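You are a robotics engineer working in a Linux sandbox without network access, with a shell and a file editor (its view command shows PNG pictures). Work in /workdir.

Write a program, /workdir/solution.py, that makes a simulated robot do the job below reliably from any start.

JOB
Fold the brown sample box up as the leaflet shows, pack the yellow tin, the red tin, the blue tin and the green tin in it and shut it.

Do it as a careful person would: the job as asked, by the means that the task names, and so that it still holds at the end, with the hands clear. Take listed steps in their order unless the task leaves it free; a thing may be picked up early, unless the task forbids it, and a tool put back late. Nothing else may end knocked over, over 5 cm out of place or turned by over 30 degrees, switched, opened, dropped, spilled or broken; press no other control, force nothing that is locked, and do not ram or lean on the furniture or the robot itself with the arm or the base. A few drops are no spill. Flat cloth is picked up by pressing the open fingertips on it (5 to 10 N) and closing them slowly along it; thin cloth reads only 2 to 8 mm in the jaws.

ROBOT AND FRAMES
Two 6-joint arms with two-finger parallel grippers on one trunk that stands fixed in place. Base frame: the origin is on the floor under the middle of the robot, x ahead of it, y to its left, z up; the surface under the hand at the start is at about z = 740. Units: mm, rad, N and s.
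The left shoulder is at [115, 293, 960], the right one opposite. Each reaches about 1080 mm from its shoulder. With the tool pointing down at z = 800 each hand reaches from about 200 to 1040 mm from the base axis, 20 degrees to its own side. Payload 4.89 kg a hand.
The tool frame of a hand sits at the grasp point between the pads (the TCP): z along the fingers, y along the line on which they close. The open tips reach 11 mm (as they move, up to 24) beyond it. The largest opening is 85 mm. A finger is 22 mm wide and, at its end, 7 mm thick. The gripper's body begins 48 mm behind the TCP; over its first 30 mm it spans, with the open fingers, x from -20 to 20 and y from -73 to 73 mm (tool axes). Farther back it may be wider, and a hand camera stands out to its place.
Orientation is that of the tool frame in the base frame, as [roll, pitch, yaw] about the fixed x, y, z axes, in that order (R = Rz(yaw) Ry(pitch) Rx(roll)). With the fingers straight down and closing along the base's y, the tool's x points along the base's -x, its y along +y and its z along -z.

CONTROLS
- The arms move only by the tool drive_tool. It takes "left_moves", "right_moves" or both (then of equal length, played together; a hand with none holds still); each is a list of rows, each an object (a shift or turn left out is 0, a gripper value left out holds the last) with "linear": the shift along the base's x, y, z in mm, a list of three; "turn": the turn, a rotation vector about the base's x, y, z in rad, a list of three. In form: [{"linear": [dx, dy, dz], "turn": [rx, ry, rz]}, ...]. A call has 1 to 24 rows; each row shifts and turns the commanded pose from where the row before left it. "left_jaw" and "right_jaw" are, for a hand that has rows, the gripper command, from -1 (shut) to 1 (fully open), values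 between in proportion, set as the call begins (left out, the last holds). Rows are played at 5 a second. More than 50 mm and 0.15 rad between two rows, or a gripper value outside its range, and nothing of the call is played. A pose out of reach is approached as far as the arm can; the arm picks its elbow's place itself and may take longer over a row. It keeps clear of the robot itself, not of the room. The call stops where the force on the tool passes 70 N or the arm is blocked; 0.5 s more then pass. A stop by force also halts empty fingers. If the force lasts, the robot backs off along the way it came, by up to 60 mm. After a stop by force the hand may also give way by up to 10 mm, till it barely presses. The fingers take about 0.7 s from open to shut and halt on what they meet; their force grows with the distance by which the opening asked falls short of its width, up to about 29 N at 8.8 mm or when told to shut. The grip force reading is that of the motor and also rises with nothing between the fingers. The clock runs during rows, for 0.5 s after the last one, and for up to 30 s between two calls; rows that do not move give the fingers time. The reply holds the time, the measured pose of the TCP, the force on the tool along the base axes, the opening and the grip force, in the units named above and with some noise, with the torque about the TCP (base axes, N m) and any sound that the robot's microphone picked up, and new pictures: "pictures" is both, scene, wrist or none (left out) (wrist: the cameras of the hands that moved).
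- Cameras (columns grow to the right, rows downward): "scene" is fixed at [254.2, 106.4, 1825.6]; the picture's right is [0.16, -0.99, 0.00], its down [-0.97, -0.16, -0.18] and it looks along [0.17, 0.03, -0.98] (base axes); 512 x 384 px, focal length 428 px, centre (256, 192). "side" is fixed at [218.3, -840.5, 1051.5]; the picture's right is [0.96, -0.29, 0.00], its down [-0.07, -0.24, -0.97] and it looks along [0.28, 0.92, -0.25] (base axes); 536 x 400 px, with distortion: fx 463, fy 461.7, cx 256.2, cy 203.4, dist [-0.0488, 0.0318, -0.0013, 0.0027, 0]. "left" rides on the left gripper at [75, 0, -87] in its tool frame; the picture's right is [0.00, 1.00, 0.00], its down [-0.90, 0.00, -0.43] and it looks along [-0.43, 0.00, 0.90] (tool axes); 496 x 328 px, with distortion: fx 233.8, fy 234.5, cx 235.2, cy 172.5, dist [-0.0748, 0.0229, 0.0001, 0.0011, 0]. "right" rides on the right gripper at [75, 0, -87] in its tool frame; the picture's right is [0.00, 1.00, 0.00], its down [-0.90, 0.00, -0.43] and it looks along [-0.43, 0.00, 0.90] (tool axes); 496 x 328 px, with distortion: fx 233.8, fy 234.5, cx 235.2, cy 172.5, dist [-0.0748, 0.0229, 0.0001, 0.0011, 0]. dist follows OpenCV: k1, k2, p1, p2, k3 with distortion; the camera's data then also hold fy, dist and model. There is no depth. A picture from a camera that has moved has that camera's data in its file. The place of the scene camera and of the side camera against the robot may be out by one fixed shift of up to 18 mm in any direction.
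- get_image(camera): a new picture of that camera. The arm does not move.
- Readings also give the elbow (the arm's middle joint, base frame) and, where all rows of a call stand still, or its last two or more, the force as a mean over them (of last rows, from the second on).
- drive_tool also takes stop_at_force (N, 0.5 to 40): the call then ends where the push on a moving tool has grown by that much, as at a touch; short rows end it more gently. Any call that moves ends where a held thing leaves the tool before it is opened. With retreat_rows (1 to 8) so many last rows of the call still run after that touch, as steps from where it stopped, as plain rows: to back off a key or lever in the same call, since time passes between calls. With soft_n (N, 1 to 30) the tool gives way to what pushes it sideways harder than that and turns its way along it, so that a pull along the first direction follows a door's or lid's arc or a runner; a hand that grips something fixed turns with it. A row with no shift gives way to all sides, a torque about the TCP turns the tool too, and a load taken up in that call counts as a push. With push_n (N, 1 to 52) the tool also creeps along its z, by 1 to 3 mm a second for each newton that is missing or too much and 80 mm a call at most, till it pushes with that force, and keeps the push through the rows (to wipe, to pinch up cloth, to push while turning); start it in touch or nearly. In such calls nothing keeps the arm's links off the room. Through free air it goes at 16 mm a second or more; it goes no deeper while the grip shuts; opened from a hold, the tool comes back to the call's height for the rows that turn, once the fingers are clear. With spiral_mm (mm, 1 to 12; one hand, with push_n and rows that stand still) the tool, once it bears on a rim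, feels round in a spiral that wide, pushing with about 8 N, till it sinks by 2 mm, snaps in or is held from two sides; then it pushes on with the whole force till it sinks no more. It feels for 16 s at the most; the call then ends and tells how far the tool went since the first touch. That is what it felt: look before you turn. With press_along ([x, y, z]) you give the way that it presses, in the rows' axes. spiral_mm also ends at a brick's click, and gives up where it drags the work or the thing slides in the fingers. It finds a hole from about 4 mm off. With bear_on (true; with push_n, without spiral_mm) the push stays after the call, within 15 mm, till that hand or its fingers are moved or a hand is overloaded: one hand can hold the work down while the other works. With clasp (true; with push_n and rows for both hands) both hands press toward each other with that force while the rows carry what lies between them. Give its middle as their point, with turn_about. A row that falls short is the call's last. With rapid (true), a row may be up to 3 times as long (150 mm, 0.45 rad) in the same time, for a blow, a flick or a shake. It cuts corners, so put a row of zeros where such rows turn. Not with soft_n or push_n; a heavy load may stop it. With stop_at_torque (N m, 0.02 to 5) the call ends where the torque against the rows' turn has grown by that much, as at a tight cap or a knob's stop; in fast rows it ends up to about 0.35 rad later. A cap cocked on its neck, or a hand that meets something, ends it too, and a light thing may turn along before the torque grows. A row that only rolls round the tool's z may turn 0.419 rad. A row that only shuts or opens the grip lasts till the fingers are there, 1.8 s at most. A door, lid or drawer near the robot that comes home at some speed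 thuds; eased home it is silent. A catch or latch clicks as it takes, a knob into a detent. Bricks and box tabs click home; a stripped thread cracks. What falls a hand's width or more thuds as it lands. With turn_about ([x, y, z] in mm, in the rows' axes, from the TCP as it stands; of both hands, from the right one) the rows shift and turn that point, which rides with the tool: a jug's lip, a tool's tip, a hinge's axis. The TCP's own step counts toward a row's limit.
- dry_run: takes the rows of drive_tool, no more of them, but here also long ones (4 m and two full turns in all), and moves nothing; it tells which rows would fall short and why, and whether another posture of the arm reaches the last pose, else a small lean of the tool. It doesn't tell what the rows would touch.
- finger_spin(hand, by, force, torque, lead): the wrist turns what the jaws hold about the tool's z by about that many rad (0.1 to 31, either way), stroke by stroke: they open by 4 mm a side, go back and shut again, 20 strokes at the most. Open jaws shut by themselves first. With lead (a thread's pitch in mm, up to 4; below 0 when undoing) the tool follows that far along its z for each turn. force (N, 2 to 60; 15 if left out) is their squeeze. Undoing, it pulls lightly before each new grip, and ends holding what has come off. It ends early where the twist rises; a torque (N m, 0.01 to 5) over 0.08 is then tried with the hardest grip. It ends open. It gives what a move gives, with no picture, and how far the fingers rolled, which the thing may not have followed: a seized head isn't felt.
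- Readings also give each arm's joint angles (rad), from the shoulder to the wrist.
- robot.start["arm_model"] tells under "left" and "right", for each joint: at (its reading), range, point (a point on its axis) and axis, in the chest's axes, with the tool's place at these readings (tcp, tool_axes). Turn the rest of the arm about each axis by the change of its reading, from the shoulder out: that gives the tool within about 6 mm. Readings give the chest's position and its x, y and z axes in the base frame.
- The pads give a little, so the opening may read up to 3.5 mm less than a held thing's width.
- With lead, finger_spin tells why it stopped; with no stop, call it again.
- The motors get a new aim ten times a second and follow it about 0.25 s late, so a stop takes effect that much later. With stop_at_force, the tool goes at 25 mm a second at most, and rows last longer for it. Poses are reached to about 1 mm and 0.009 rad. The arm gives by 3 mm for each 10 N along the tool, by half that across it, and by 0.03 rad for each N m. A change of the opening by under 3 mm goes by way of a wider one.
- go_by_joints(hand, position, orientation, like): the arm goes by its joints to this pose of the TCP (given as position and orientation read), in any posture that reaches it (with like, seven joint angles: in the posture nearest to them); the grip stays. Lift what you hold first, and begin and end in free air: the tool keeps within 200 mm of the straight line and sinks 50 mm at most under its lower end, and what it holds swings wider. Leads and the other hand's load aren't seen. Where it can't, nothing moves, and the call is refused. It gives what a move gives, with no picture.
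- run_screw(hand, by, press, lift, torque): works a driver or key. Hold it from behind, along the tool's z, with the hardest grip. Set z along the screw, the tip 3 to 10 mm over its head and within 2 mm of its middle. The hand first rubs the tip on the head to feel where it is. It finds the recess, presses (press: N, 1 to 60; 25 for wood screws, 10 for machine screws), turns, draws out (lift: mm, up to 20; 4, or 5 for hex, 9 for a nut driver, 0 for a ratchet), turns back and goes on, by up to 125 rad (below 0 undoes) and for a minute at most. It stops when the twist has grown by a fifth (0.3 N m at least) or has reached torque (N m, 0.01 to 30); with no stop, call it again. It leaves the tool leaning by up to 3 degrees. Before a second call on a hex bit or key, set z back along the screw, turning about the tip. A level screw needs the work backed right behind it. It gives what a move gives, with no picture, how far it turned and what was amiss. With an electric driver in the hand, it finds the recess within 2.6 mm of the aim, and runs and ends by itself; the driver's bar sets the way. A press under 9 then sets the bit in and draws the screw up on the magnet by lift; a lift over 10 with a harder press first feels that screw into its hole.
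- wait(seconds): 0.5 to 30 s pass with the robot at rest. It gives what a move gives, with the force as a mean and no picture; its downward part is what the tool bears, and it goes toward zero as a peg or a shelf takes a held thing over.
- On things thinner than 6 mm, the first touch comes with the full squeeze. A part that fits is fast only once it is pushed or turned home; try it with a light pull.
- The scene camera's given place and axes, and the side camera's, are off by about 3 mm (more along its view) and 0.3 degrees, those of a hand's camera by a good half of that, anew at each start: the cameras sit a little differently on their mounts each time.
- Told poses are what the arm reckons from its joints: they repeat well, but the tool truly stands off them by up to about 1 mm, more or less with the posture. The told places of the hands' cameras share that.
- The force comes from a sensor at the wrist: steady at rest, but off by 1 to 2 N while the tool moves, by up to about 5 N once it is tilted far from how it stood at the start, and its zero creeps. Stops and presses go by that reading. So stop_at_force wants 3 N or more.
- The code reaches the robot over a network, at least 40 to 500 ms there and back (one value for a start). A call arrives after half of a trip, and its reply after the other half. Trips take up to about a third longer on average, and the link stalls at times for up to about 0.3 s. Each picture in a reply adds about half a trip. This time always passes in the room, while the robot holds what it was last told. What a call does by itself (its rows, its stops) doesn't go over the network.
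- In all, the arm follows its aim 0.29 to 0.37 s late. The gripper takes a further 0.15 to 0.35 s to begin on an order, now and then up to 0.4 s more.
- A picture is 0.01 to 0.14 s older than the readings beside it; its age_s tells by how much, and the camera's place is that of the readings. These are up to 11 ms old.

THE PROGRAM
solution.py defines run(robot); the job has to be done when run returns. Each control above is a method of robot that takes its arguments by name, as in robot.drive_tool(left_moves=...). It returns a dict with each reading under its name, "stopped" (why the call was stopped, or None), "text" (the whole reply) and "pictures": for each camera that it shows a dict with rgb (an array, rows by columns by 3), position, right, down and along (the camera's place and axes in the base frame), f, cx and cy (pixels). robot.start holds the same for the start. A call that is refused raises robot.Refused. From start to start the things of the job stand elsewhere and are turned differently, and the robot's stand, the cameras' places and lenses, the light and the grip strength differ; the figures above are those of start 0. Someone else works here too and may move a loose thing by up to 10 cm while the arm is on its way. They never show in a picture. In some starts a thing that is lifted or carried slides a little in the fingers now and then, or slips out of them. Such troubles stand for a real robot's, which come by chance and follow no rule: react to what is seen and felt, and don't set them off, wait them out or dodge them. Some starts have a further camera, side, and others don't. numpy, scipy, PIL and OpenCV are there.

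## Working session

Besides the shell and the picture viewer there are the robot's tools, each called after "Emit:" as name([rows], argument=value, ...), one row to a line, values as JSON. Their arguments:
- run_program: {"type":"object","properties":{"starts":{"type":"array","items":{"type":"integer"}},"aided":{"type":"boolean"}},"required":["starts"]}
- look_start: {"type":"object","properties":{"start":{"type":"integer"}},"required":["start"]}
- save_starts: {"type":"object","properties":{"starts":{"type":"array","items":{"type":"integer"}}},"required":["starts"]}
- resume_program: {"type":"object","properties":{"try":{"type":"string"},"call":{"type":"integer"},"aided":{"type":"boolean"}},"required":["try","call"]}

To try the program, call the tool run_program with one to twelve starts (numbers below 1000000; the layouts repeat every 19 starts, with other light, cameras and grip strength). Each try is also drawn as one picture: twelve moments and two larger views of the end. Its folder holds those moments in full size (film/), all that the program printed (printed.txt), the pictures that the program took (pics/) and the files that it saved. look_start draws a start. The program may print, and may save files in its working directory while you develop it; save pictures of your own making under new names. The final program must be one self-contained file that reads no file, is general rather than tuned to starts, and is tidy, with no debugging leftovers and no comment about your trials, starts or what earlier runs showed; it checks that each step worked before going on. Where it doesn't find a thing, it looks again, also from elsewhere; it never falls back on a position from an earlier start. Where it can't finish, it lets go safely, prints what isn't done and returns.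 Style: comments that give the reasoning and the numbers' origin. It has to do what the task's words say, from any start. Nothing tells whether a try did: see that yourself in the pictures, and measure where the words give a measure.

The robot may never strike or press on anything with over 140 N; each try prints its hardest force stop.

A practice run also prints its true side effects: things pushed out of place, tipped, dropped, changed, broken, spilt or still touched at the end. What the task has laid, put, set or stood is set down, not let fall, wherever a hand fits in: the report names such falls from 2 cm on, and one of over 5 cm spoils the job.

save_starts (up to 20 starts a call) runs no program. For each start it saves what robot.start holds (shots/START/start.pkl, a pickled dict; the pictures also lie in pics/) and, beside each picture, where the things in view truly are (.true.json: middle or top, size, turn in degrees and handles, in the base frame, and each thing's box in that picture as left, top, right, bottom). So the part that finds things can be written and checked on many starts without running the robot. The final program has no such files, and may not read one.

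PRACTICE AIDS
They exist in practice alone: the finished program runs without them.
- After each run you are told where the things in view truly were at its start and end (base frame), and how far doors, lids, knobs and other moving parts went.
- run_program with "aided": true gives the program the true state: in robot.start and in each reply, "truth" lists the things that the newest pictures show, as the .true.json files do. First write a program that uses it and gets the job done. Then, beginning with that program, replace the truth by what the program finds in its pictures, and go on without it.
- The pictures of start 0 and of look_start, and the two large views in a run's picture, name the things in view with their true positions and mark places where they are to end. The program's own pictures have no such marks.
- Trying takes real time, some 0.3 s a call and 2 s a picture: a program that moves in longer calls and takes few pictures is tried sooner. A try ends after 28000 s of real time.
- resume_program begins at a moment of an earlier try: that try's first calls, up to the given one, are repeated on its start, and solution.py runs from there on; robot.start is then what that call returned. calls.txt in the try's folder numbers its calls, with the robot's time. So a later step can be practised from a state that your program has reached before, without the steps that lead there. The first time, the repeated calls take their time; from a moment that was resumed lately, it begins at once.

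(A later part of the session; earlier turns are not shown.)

```bash
cd /workdir && wc -l sol/*.py && cat sol/a_base.py sol/b_vision.py
```

```text
  131 sol/a_base.py
  170 sol/b_vision.py
   49 sol/c_things.py
  254 sol/d_hands.py
  577 sol/e_job.py
   80 sol/z_dev.py
 1261 total
"""Fold the sample box as its leaflet shows, pack the four tins and shut the lid.

One hand holds the card while the other folds. The box is found, and each fold is checked, by
fitting a hinged model of the card to its outline against the green mat. Lengths are in mm and
angles in degrees. The box frame has its origin on the mat under the middle of the box's floor,
X across the sides, Y toward the front wall and z up.
"""
import cv2
import numpy as np
from scipy.spatial.transform import Rotation

TABLE = 740.0  # height of the mat in the base frame
UP = np.array([0.0, 0.0, 1.0])
DOWN = np.diag([-1.0, 1.0, -1.0])  # tool at yaw 0: fingers down, closing along y, camera toward -x


class Trouble(Exception):
    """A step did not work."""


class Lost(Trouble):
    """The box is not where it was."""


def turn(axis, degrees):
    return Rotation.from_rotvec(np.radians(degrees) * np.asarray(axis, float)).as_matrix()


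def rx(degrees):
    return turn([1, 0, 0], degrees)


def rz(degrees):
    return turn(UP, degrees)


def cos(degrees):
    return np.cos(np.radians(degrees))


def sin(degrees):
    return np.sin(np.radians(degrees))


def heading(vector):
    return np.degrees(np.arctan2(vector[1], vector[0]))


def wrap(degrees, middle=0.0):
    return (degrees - middle + 180) % 360 - 180 + middle


class Frame:
    """A place and a turn on the mat."""

    def __init__(self, x, y, angle):
        self.x, self.y, self.angle = float(x), float(y), float(wrap(angle))
        self.origin = np.array([x, y, TABLE], float)
        self.axes = rz(angle)

    def out(self, points):
        return self.origin + np.asarray(points, float) @ self.axes.T

    def into(self, points):
        return (np.asarray(points, float) - self.origin) @ self.axes

    def shifted(self, dx, dy):
        return Frame(*self.out([dx, dy, 0])[:2], self.angle)

    def gap(self, other):
        """How far a point of the box is displaced between the two frames, at the most."""
        return np.hypot(self.x - other.x, self.y - other.y) + 150 * abs(sin(wrap(self.angle - other.angle) / 2)) * 2


BASE = Frame(0, 0, 0)


# ---------------------------------------------------------------- the card

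CARD = 2.6  # thickness; the creases lie in the card's middle plane


def mirrored(half):
    return half + [(-x, y) for x, y in reversed(half)]


def card_panels():
    """name: (parent, point on the crease, direction away from it, convex outline), as measured on the flat blank."""
    panels = {
        'floor': (None, None, None, mirrored([(86.5, -69), (86.5, 69)])),
        'front wall': ('floor', (0, 69), (0, 1), mirrored([(86.5, 69), (86.5, 117.4)])),
        'wall top': ('front wall', (0, 117.4), (0, 1), mirrored([(83, 117.4), (83, 124)])),
        'inner wall': ('wall top', (0, 124), (0, 1), mirrored([(83, 124), (80, 170), (63, 172)])),
        'back wall': ('floor', (0, -69), (0, -1), mirrored([(86.5, -117), (86.5, -69)])),
        'lid': ('back wall', (0, -117), (0, -1), mirrored([(82, -245), (82, -117)])),
        'flap': ('lid', (0, -245), (0, -1), mirrored([(66, -285), (77, -245)])),
    }
    for s in (1, -1):
        for name, parent, point, out, outline in [
            ('side', 'floor', (86.5, 0), (1, 0), [(86.5, -66), (134.5, -66), (134.5, 66), (86.5, 66)]),
            ('front ear', ('side', s), (0, 66), (0, 1), [(89, 66), (132, 66), (132, 107), (121, 126), (89, 126)]),
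            ('back ear', ('side', s), (0, -66), (0, -1), [(89, -66), (132, -66), (132, -101), (121, -121), (89, -121)]),
            ('wing', 'lid', (82, 0), (1, 0), [(82, -124), (93, -127), (104, -135), (114, -149), (121.5, -167),
                                               (121.5, -223), (82, -238)]),
        ]:
            panels[name, s] = (parent, (s * point[0], point[1]), (s * out[0], out[1]), [(s * x, y) for x, y in outline])
    return panels


PANELS = card_panels()
BACK_CREASE = np.array([0, -69, CARD / 2])


def card_shape(folds, tipped=False):
    """The corners of both faces of each panel in the box frame, for the given crease angles.

    A tipped box lies on its back wall and lid, with the floor raised about its back crease.
    """
    placed, shape = {}, []
    for name, (parent, point, out, outline) in PANELS.items():
        if parent is None:
            axes = rx(folds['back wall'] if tipped else 0.0)
            shift = BACK_CREASE - axes @ BACK_CREASE
        else:
            point = np.array([*point, CARD / 2])
            fold = turn([out[1], -out[0], 0], folds.get(name, 0.0))
            axes, shift = placed[parent]
            axes, shift = axes @ fold, shift + axes @ (point - fold @ point)
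        placed[name] = axes, shift
        shape.append(np.array([(x, y, z) for z in (0, CARD) for x, y in outline]) @ axes.T + shift)
    return shape


# ---------------------------------------------------------------- pictures

class Picture:
    """A picture with its camera, and with how card-like or mat-like each pixel is."""

    def __init__(self, data, name, mount=(0, 0, 0)):
        self.name = name
        self.data = data
        self.axes = np.array([data['right'], data['down'], data['along']], float)
        self.place = np.array(data['position'], float) + np.asarray(mount) @ self.axes
        self.rgb = cv2.GaussianBlur(np.asarray(data['rgb'], np.float32), (0, 0), 0.7)
        red, green, blue = np.moveaxis(self.rgb, 2, 0)
        # Red less green changes in proportion across an edge, so it places the edge. Ratios do not
        # depend on the light's strength, so they tell card (about +0.12) from mat (about -0.2).
        self.redness = red - green
        ratio = self.redness / (red + green + 20)
        self.mat = (ratio < -0.055) & (blue - green < 0.4 * (green - red)) & (blue < 235)  # not the arms' blue caps
        self.card = (ratio > 0.025) & (red - blue > 0.12 * (red + blue + 20))
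        self.likeness = self.card.astype(np.float32) - self.mat

    def pixels(self, points, mount=(0, 0, 0)):
        """Where base-frame points show, as array indices (column, row); far outside if out of view."""
        local = (points - self.place) @ self.axes.T - mount
        depth = np.maximum(local[..., 2], 1.0)
        x, y = local[..., 0] / depth, local[..., 1] / depth
        r2 = x * x + y * y
        k1, k2, p1, p2, k3 = self.data.get('dist', np.zeros(5))
        within = np.minimum(r2, 2.5)  # the lens model holds within the picture alone
        gain = 1 + within * (k1 + within * (k2 + within * k3)) + 2 * (p1 * y + p2 * x) * (r2 < 2.5)
        u = self.data['f'] * (x * gain + p2 * within) + self.data['cx']
        v = self.data.get('fy', self.data['f']) * (y * gain + p1 * within) + self.data['cy']
        return np.clip(np.stack([u, v], -1) - 0.5, -3000, 3000)

    def top_view(self, image, middle, half, cell, z=0.0):
        """The image laid on the level plane z above the mat: rows run along x, columns along y."""
        steps = [np.arange(-(h // cell), h // cell + 1) * cell for h in np.broadcast_to(half, 2)]
        x, y = np.meshgrid(middle[0] + steps[0], middle[1] + steps[1], indexing='ij')
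        return sample(image, self.pixels(np.stack([x, y, np.full(x.shape, TABLE + z)], -1)))


def sample(image, pixels):
    """The image's values at a 2-D array of pixels; 0 outside it."""
    return cv2.remap(image.astype(np.float32), pixels.astype(np.float32), None, cv2.INTER_LINEAR)


def fill(size, polygons):
    mask = np.zeros(size, np.uint8)
    for corners in polygons:
        cv2.fillConvexPoly(mask, cv2.convexHull(np.round(corners * 16).astype(np.int32)), 1, shift=4)
    return mask


def search_box(picture, shape, guess, reach, turns, cell=4):
    """The frame near the guess in which the box's outline has card inside and mat round it."""
    half = 340  # the flat blank reaches 293 from its origin
    view = picture.top_view(picture.likeness, guess.origin, reach + half, cell)
    size = 2 * (half // cell) + 1
    best = (-np.inf, guess)
    for angle in guess.angle + np.asarray(turns):
        shadows = []
        for corners in shape:  # raised panels hide the part of the mat that lies behind them
            ray = Frame(guess.x, guess.y, angle).out(corners) - picture.place
            on_mat = picture.place + ray * (TABLE - picture.place[2]) / np.minimum(ray[:, 2:], -30)
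            shadows.append((on_mat - guess.origin)[:, 1::-1] / cell + size // 2)
        inside = fill((size, size), shadows)
        ring = cv2.dilate(inside, np.ones((9, 9))) - inside
        rim = inside - cv2.erode(inside, np.ones((9, 9)))
        score = cv2.matchTemplate(view, (0.15 * inside + rim - 1.15 * ring).astype(np.float32), cv2.TM_CCORR)
        i, j = np.unravel_index(score.argmax(), score.shape)
        if score[i, j] > best[0]:
            best = (score[i, j], Frame(guess.x + (i - score.shape[0] // 2) * cell,
                                       guess.y + (j - score.shape[1] // 2) * cell, angle))
    return best[1]


def search_fold(pictures, frame, folds, tipped, name):
    """The angle of one crease at which the box's outline agrees best with the pictures."""
    def agreement(angle):
        shape = card_shape({**folds, name: angle}, tipped)
        return sum(p.likeness[fill(p.mat.shape, [p.pixels(frame.out(c)) for c in shape]) > 0].sum() for p in pictures)

    # Of angles that look alike, as when the panel shows against other card, the expected one is kept.
    expected = folds.get(name, 0.0)
    return max(expected + np.arange(-120, 61, 5.0), key=lambda a: agreement(a) - abs(a - expected) if a > -25 else -np.inf)


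def outline_edges(picture, frame, shape, width):
    """Points of the box's outline and the card's edge found within width pixels of each.

    Gives each point as two corners (indices) and a share between them, its outward direction in
    the picture and the edge's pixel; last comes the number of points that the picture could show.
    """
    pixels = [picture.pixels(frame.out(corners)) for corners in shape]
    covered = fill(picture.mat.shape, pixels)
    first, second, share, start = [], [], [], 0
    for corners in pixels:
        hull = cv2.convexHull(corners.astype(np.float32), clockwise=False, returnPoints=False)[:, 0]
        for a, b in zip(hull, np.roll(hull, -1)):
            count = int(min(np.linalg.norm(corners[b] - corners[a]), 400) / 4)
            first += [start + a] * count
            second += [start + b] * count
            share += list((np.arange(count) + 0.5) / max(count, 1))
        start += len(corners)
    first, second, share = np.array(first, int), np.array(second, int), np.array(share)[:, None]
    corners, pixels = frame.out(np.vstack(shape)), np.vstack(pixels)
    at = picture.pixels(corners[first] * (1 - share) + corners[second] * share)
    along = pixels[second] - pixels[first]
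    outward = along[:, ::-1] * [1, -1] / np.linalg.norm(along, axis=1, keepdims=True)

    steps = np.arange(-width - 3, width + 3.1, 0.5)
    line = at[:, None] + outward[:, None] * steps[:, None]
    height, breadth = covered.shape
    in_view = ((at > 4) & (at < [breadth - 5, height - 5])).all(1)
    exposed = in_view & (sample(covered, line[:, (steps > 1.9) & (steps < 5.1)]).max(1) < 0.3)
    redness, likeness = sample(picture.redness, line), sample(picture.likeness, line)
    # An edge has card 3 pixels inside and mat 3 pixels outside; it lies where the redness falls fastest.
    fall = (redness[:, 4:-8] - redness[:, 8:-4]) * ((likeness[:, :-12] > 0.5) & (likeness[:, 12:] < -0.5))
    peak = (fall * (1 - 0.3 * np.abs(steps[6:-6]) / width)).argmax(1)
    weight = np.maximum(fall - 0.5 * fall.max(1, keepdims=True), 0) * (np.abs(np.arange(fall.shape[1]) - peak[:, None]) < 5)
    found = exposed & (weight.sum(1) > 0)
    offset = (weight @ steps[6:-6]) / (weight.sum(1) + 1e-9)
    # Points with neither card nor mat on both sides are hidden by a hand or lie against other things.
    clear = exposed & (np.abs(likeness[:, np.abs(np.abs(steps) - 3) < 0.1]).min(1) > 0.5)
    edge = at + outward * offset[:, None]
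    return first[found], second[found], share[found], outward[found], edge[found], (clear | found).sum()


class Fit:
    """The box's frame, the named crease angles and the named cameras' shifts that suit the pictures best."""

    def __init__(self, pictures, frame, folds, tipped=False, creases=(), cameras=()):
        self.creases, self.cameras, self.tipped = list(creases), list(cameras), tipped
        self.folds = dict(folds)
        start = np.array([frame.x, frame.y, frame.angle] + [folds.get(c, 0.0) for c in creases] + [0.0] * 3 * len(cameras))
        # What the pictures leave open stays as it was thought to be. A hand camera sits within about
        # 2 mm of its told place, the scene camera within 18.
        spread = np.array([30, 30, 10] + [20] * len(creases) + [12 if c == 'scene' else 2 for c in cameras for _ in 'xyz'], float)
        values = start.copy()
        for width in (14, 8, 5, 3, 3):
            shape = self.take(values)
            edges = [outline_edges(picture, self.frame, shape, width) for picture in pictures]
            for _ in range(2):
                misses = self.misses(values, pictures, edges)
                slopes = np.array([self.misses(values + d, pictures, edges) - misses
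                                   for d in 0.1 * np.eye(len(values))]).T / 0.1
                weight = 1 / (1 + (misses / (width / 4)) ** 2) ** 2
                normal = slopes.T @ (slopes * weight[:, None]) + np.diag(spread ** -2)
                values = values - np.linalg.solve(normal, slopes.T @ (weight * misses) + (values - start) / spread ** 2)
        self.hits = int((np.abs(self.misses(values, pictures, edges)) < 1.5).sum())
        self.share = self.hits / max(sum(e[-1] for e in edges), 1)
        doubt = np.sqrt(np.diag(np.linalg.inv(normal)))  # for an error of one pixel at each point
        self.doubt = dict(zip(self.creases, doubt[3:]))
        self.good = self.hits > 40 and self.share > 0.7 and doubt[:2].max() < 1.0

    def take(self, values):
        self.frame = Frame(*values[:3])
        self.folds.update(zip(self.creases, values[3:]))
        self.mounts = dict(zip(self.cameras, values[3 + len(self.creases):].reshape(-1, 3)))
        return card_shape(self.folds, self.tipped)

    def misses(self, values, pictures, edges):
        corners = np.vstack(self.take(values))
        corners = self.frame.out(corners)
        misses = []
        for picture, (first, second, share, outward, edge, _) in zip(pictures, edges):
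            at = picture.pixels(corners[first] * (1 - share) + corners[second] * share, self.mounts.get(picture.name, np.zeros(3)))
            misses.append(((at - edge) * outward).sum(1))
        return np.concatenate(misses)
```

```bash
cd /workdir && cat sol/c_things.py sol/d_hands.py
```

```text
TIN_HUES = {'yellow': (42, 14), 'red': (4, 16), 'blue': (228, 25), 'green': (135, 45)}  # hue and its spread
TIN_TOP = 23.0  # a tin is 20 high and stands on the tray (4), in the box (2.6) or on the mat


def find_tin(picture, colour, middle, half):
    """The best match for a tin's lid near middle, as (score, place in the base frame); 1 is a perfect score.

    The lid is a coloured disc of radius 18 with a white stripe 11 wide across it.
    """
    hue, saturation, value = np.moveaxis(cv2.cvtColor(picture.rgb / 255, cv2.COLOR_RGB2HSV), 2, 0)
    wanted, spread = TIN_HUES[colour]
    strength = saturation * np.clip(1.5 - np.abs(wrap(hue - wanted)) / spread, 0, 1) * (value > 0.15)
    cell = 1.5
    view = picture.top_view(strength, middle, half, cell, TIN_TOP)
    x, y = np.mgrid[-15:16, -15:16] * cell
    lids = [cv2.GaussianBlur(((np.hypot(x, y) < 18) & (np.abs(x * cos(a) + y * sin(a)) > 5.5)).astype(np.float32), (0, 0), 1.2)
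            for a in range(0, 180, 15)]
    scores = np.max([cv2.matchTemplate(view, lid, cv2.TM_CCOEFF_NORMED) for lid in lids], 0)
    scores *= np.clip(cv2.blur(view, (21, 21))[15:-15, 15:-15] / 0.12, 0, 1)  # a faint tint is no tin
    index = np.array(np.unravel_index(scores.argmax(), scores.shape))
    return scores.max(), np.array([*(middle[:2] + (index - np.array(scores.shape) // 2) * cell), TABLE])


class Mat:
    """How far each place on the mat is from its edge and from other things than the box."""

    MIDDLE, HALF, CELL = np.array([500.0, -150.0]), np.array([400, 650]), 5

    def __init__(self, pictures, frame, shape):
        green = np.any([p.top_view(p.mat, self.MIDDLE, self.HALF, self.CELL) > 0.5 for p in pictures], 0).astype(np.uint8)
        green = cv2.morphologyEx(green, cv2.MORPH_OPEN, np.ones((2, 2)))
        box = cv2.dilate(fill(green.shape, [self.cells(frame.out(c))[:, ::-1] for c in shape]), np.ones((5, 5)))
        # Closing bridges the lines printed on the mat; the hull cuts off where the box overhangs its edge.
        joined = cv2.morphologyEx(green | box, cv2.MORPH_CLOSE, np.ones((4, 4)))
        parts = cv2.connectedComponents(cv2.morphologyEx(joined, cv2.MORPH_OPEN, np.ones((5, 5))))[1]
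        free = (parts == parts[tuple(self.cells(frame.origin).astype(int))]).astype(np.uint8)
        free &= fill(free.shape, [np.argwhere(free & green)[:, ::-1]])
        self.distance = self.CELL * (cv2.distanceTransform(free, cv2.DIST_L2, 5) - cv2.distanceTransform(1 - free, cv2.DIST_L2, 5))
        self.widest = self.MIDDLE - self.HALF + self.CELL * np.argwhere(self.distance > self.distance.max() - 8).mean(0)

    def cells(self, points):
        return (points[..., :2] - self.MIDDLE + self.HALF) / self.CELL

    def room(self, points):
        """The distance at base-frame points; below 0 off the free mat."""
        cells = np.clip(np.round(self.cells(points)).astype(int), 0, np.array(self.distance.shape) - 1)
        return self.distance[cells[..., 0], cells[..., 1]]


# ---------------------------------------------------------------- the hands

def tool(yaw=0.0, lean=0.0):
    """Fingers down, turned by yaw, with the wrist leaning toward +Y.

    At yaw 0 the jaws close along Y and the camera is toward -X; at yaw -90 the camera is toward +Y.
    """
    return rx(-lean) @ rz(yaw) @ DOWN


def tip_reach(width):
    """How far the fingertips reach past the TCP: they swing on 57 mm links, from 11 mm when open to 24 when shut."""
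    return 24 - 57.15 + np.sqrt(57.15 ** 2 - (width / 2 - 5.5) ** 2)


class Arms:
    """Both hands and the robot's last reply. Paths and readings are in the frame self.box."""

    def __init__(self, robot):
        self.robot, self.reply, self.box = robot, robot.start, BASE
        self.clicks = 0
        self.left, self.right = Hand(self, 'left', 1), Hand(self, 'right', -1)

    def other(self, hand):
        return self.right if hand is self.left else self.left

    def drive(self, paths, step=45.0, rest=0, **options):
        """Plays each hand's poses, in rows of at most step mm, then rest still rows. Tells whether a touch ended it."""
        paths = {hand: hand.in_rows(path, step) for hand, path in paths.items()}
        count = max(len(path) for path in paths.values()) + rest
        paths = {hand: path + path[-1:] * (count - len(path)) for hand, path in paths.items()}
        for first in range(0, count, 24):
            call = {}
            for hand, path in paths.items():
                call[hand.name + '_moves'] = [hand.row_to(pose) for pose in path[first:first + 24]]
                call[hand.name + '_jaw'] = hand.jaw / 42.5 - 1
            self.reply = self.robot.drive_tool(**call, **options)
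            self.clicks += self.reply['text'].count('click')
            stopped = self.reply['stopped'] or ('out of reach' if 'out of reach' in self.reply['text'] else None)
            if not stopped:
                continue
            for hand in paths:
                hand.sync()
            if 'held thing left' in stopped:  # card that both fingers touched has sprung away: go on from here
                gaps = [max(hand.rows_apart(hand.pose, path[k], step) for hand, path in paths.items())
                        for k in range(first, min(first + 24, count))]
                nearest = first + int(np.argmin(gaps))
                return self.drive({hand: path[nearest:] for hand, path in paths.items()}, step, **options)
            if 'stop_at_force' in options and 'limit' not in stopped and stopped != 'out of reach':
                return True
            raise Trouble(stopped)
        return False

    def wait(self, seconds):
        self.reply = self.robot.wait(seconds=seconds)


class Hand:
    """One arm. A point is (place of the fingertips, tool axes); a pose is the same for the TCP in the base frame."""

    def __init__(self, arms, name, side):
        self.arms, self.name, self.side = arms, name, side
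        self.foot = np.array(arms.reply['arm_model'][name]['point'][0][:2])  # the arm's upright first axis
        self.jaw = self.width = min(self.read('width'), 85.0)  # the opening asked for, and the one the fingers have
        self.zero = np.zeros(3)
        self.pressing = None  # the spot on which the hand holds the box down
        self.sync()

    def read(self, what):
        return self.arms.reply[f'{self.name}_{what}']

    def sync(self):
        """Takes the measured pose for the commanded one."""
        self.pose = np.array(self.read('position'), float), Rotation.from_euler('xyz', self.read('orientation')).as_matrix()

    def tip(self):
        along = Rotation.from_euler('xyz', self.read('orientation')).as_matrix()[:, 2]
        return self.arms.box.into(self.read('position') + along * tip_reach(self.read('width')))

    def force(self):
        return (self.read('ft_force') - self.zero) @ self.arms.box.axes

    def tare(self):
        self.zero = np.array(self.read('ft_force'))

    def reach(self, points):
        """How far base-frame points lie within the ring, 330 to 870 mm from its foot, where the upright tool works well."""
        radius = np.linalg.norm(points[..., :2] - self.foot, axis=-1)
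        return np.minimum(radius - 330, 870 - radius)

    def mid_yaw(self, place):
        """The yaw at which the last joint is in the middle of its +-175 degrees; the wrist is 133 off the arm's plane."""
        out = place[:2] - self.foot
        return heading(out) + self.side * np.degrees(np.arcsin(min(133 / np.linalg.norm(out), 1)))

    def possible_yaw(self, yaw, tip):
        """The yaw nearest to the given one that the last joint allows there, with 7 degrees to spare."""
        middle = self.mid_yaw(self.arms.box.out(tip)) - self.arms.box.angle
        return middle + np.clip(wrap(yaw - middle), -168, 168)

    @staticmethod
    def rows_apart(a, b, step):
        return max(np.linalg.norm(b[0] - a[0]) / step, Rotation.from_matrix(b[1] @ a[1].T).magnitude() / 0.145)

    def in_rows(self, path, step):
        poses = []
        for a, b in zip([self.pose] + path, path):
            count = max(int(np.ceil(self.rows_apart(a, b, step) - 1e-6)), 1)
            swing = Rotation.from_matrix(b[1] @ a[1].T).as_rotvec()
            poses += [(a[0] + (b[0] - a[0]) * share, Rotation.from_rotvec(swing * share).as_matrix() @ a[1])
                      for share in np.arange(1, count + 1) / count]
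        return poses

    def row_to(self, pose):
        row = {'linear': np.round(pose[0] - self.pose[0], 4).tolist(),
               'turn': np.round(Rotation.from_matrix(pose[1] @ self.pose[1].T).as_rotvec(), 6).tolist()}
        self.pose = pose
        return row

    def poses(self, points, corner=(0, 0), frame=None, width=None):
        """corner is the spot of the fingertips, in the tool's x and y, that goes through the points."""
        frame = frame or self.arms.box
        return [(frame.out(tip - axes @ [*corner, tip_reach(width or self.width)]), frame.axes @ axes) for tip, axes in points]

    def move(self, points, width=None, **options):
        if width is not None:
            self.jaw = self.width = width
        return self.arms.drive({self: self.poses(points)}, **options)

    def shift(self, x=0.0, y=0.0, z=0.0, **options):
        return self.arms.drive({self: [(self.pose[0] + self.arms.box.axes @ [x, y, z], self.pose[1])]}, **options)

    def open(self, width):
        self.jaw = self.width = width
        self.shift(rest=4)

    def pinch(self, least, most, what):
        """Shuts the jaws and checks that they hold something of the right thickness."""
        self.jaw = 0.0
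        self.shift(rest=5)
        self.check_grip(least, most, what)
        self.width = self.read('width')

    def check_grip(self, least, most, what):
        if not least <= self.read('width') <= most:
            raise Trouble(f"the {self.name} hand does not hold the {what}: its jaws read {self.read('width')} mm")

    def route(self, tip, axes, over, frame=None):
        """Poses up to the height over, across and down to the point, turning the way that the last joint allows."""
        ends = []
        for place, turned in (self.pose, *self.poses([(tip, axes)], frame=frame)):
            tip = place + turned[:, 2] * tip_reach(self.width)
            across = np.cross(-UP, turned[:, 2])
            lean = across / max(np.linalg.norm(across), 1e-9) * np.arccos(np.clip(-turned[2, 2], -1, 1))
            yaw = heading((Rotation.from_rotvec(-lean).as_matrix() @ turned @ DOWN)[:, 0])
            ends.append(np.array([*tip, *lean, wrap(yaw, self.mid_yaw(place - 220 * turned[:, 2]))]))
        high = [np.array([*end[:2], max(end[2], TABLE + over), *end[3:]]) for end in ends]
        count = 1 + int(max(np.linalg.norm(high[1][:3] - high[0][:3]) / 44, np.linalg.norm((high[1] - high[0])[3:] * [1, 1, 1, np.pi / 180]) / 0.14))
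        stations = list(np.linspace(*high, count + 1)) + ends[1:]
        return self.poses([(s[:3] - BASE.origin, Rotation.from_rotvec(s[3:6]).as_matrix() @ tool(s[6])) for s in stations], frame=BASE)

    def travel(self, tip, axes, over, width=None, frame=None):
        self.lift_off()
        if width is not None:
            self.jaw = self.width = width
        self.arms.drive({self: self.route(tip, axes, over, frame)}, rest=1)
        self.sync()

    def touch(self, depth, what):
        """Comes down slowly till the fingers, or what they hold, bear on something."""
        self.tare()
        if not self.shift(z=-depth, step=1.5, stop_at_force=5):
            raise Trouble(f'the {self.name} hand does not feel the {what}')

    def press(self, spot, force):
        """Keeps pressing on what lies just under the fingers."""
        self.touch(18, 'card')
        self.pressing = spot
        self.shift(rest=3, push_n=force, bear_on=True, press_along=[0, 0, -1])
        self.sync()

    def lift_off(self):
        """Ends a press. The commanded pose lies some 10 mm under the measured one then, by the arm's give."""
        if self.pressing:
            self.pressing = None
            self.shift(z=24, step=8, rest=1)
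            self.sync()


class Flap:
    """A panel that lies flat on the mat and is folded up by the narrow side of the fingertips.

    crease is the point of the crease where the work is done, out the direction to the free edge.
    """

    def __init__(self, hand, crease, out, length, axes):
        self.hand, self.length, self.axes = hand, length, axes
        self.crease, self.out = np.array([*crease, 0.0]), np.array([*out, 0.0])

    def point(self, u, z):
        """The fingers' side (11 from their middle) at u from the crease."""
        return self.crease + self.out * (11 + u) + z * UP, self.axes

    def round_crease(self, radius, angle):
        """The fingers' corner against the panel's underside, which is half the card's thickness off the crease."""
        return self.point(radius * cos(angle) + CARD / 2 * sin(angle), radius * sin(angle) + CARD / 2 * (1 - cos(angle)))

    def push(self):
        return self.hand.force() @ self.out

    def pry(self, angle):
        """Lifts the free edge by friction: the fingers press on it toward the crease and swing up about the crease."""
        hand = self.hand
        hand.move([self.point(self.length + 8, z) for z in (12, 6, 4)], step=25, rest=2)
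        hand.tare()
        if not hand.shift(z=-8, step=0.6, stop_at_force=3):
            raise Trouble('no mat beside the edge to be lifted')
        self.crease[2] = hand.tip()[2]
        if self.crease[2] > 2.2:
            raise Trouble('the fingers came down on the card, not beside it')
        hand.shift(z=1)
        # The tips skim 0.3 over the mat: pressed on it they would stick. The arm gives about 0.4 mm for each newton.
        u = self.length - 3
        hand.move([self.point(self.length + 4, 0.3), self.point(u, 0.3)], step=3, rest=2)
        while self.push() < 8:
            u -= max(1.0, (10 - self.push()) / 2.5)
            if u < self.length - 14:
                raise Trouble('the edge to be lifted is not there')
            hand.move([self.point(u, 0.3)], rest=2)
        self.length = (hand.tip() - self.crease) @ self.out - 11
        u = min(u, self.length - 3.5)
        hand.move([self.round_crease(u, a) for a in (2, 6, 12, 20, 28)], rest=2)
        reached = 28
        lifted = self.push() > 2.5
        if lifted:
            hand.move([self.round_crease(u, a) for a in np.linspace(36, angle, 4)], rest=2)
            reached = angle
            lifted = np.linalg.norm(hand.force()) > 2.5
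        clear = self.length + 6
        hand.move([self.point(clear * cos(a), clear * sin(a)) for a in np.linspace(reached, 10, 4)] + [self.point(clear, 3)], step=15)
        if not lifted:
            raise Trouble('the edge slipped off the fingers')

    def fold(self, angle, radius, seconds, along):
        """Goes under the lifted panel, along mm farther in Y, pushes it over to the angle and holds it there."""
        self.crease[1] += along
        length = self.length
        self.hand.move([self.point(length + 6, 3)], step=25)
        self.hand.move([self.point(length * u, z) for u, z in ((0.88, 3), (0.72, 0.3 * length), (0.5, 0.48 * length))], step=6)
        self.hand.move([self.round_crease(radius, a) for a in [*range(90, angle, 10), angle]], step=8)
        self.hand.arms.wait(seconds)
        self.hand.move([self.round_crease(radius, a) for a in range(angle - 10, 99, -15)] + [self.point(5, length + 20)], step=14)
```

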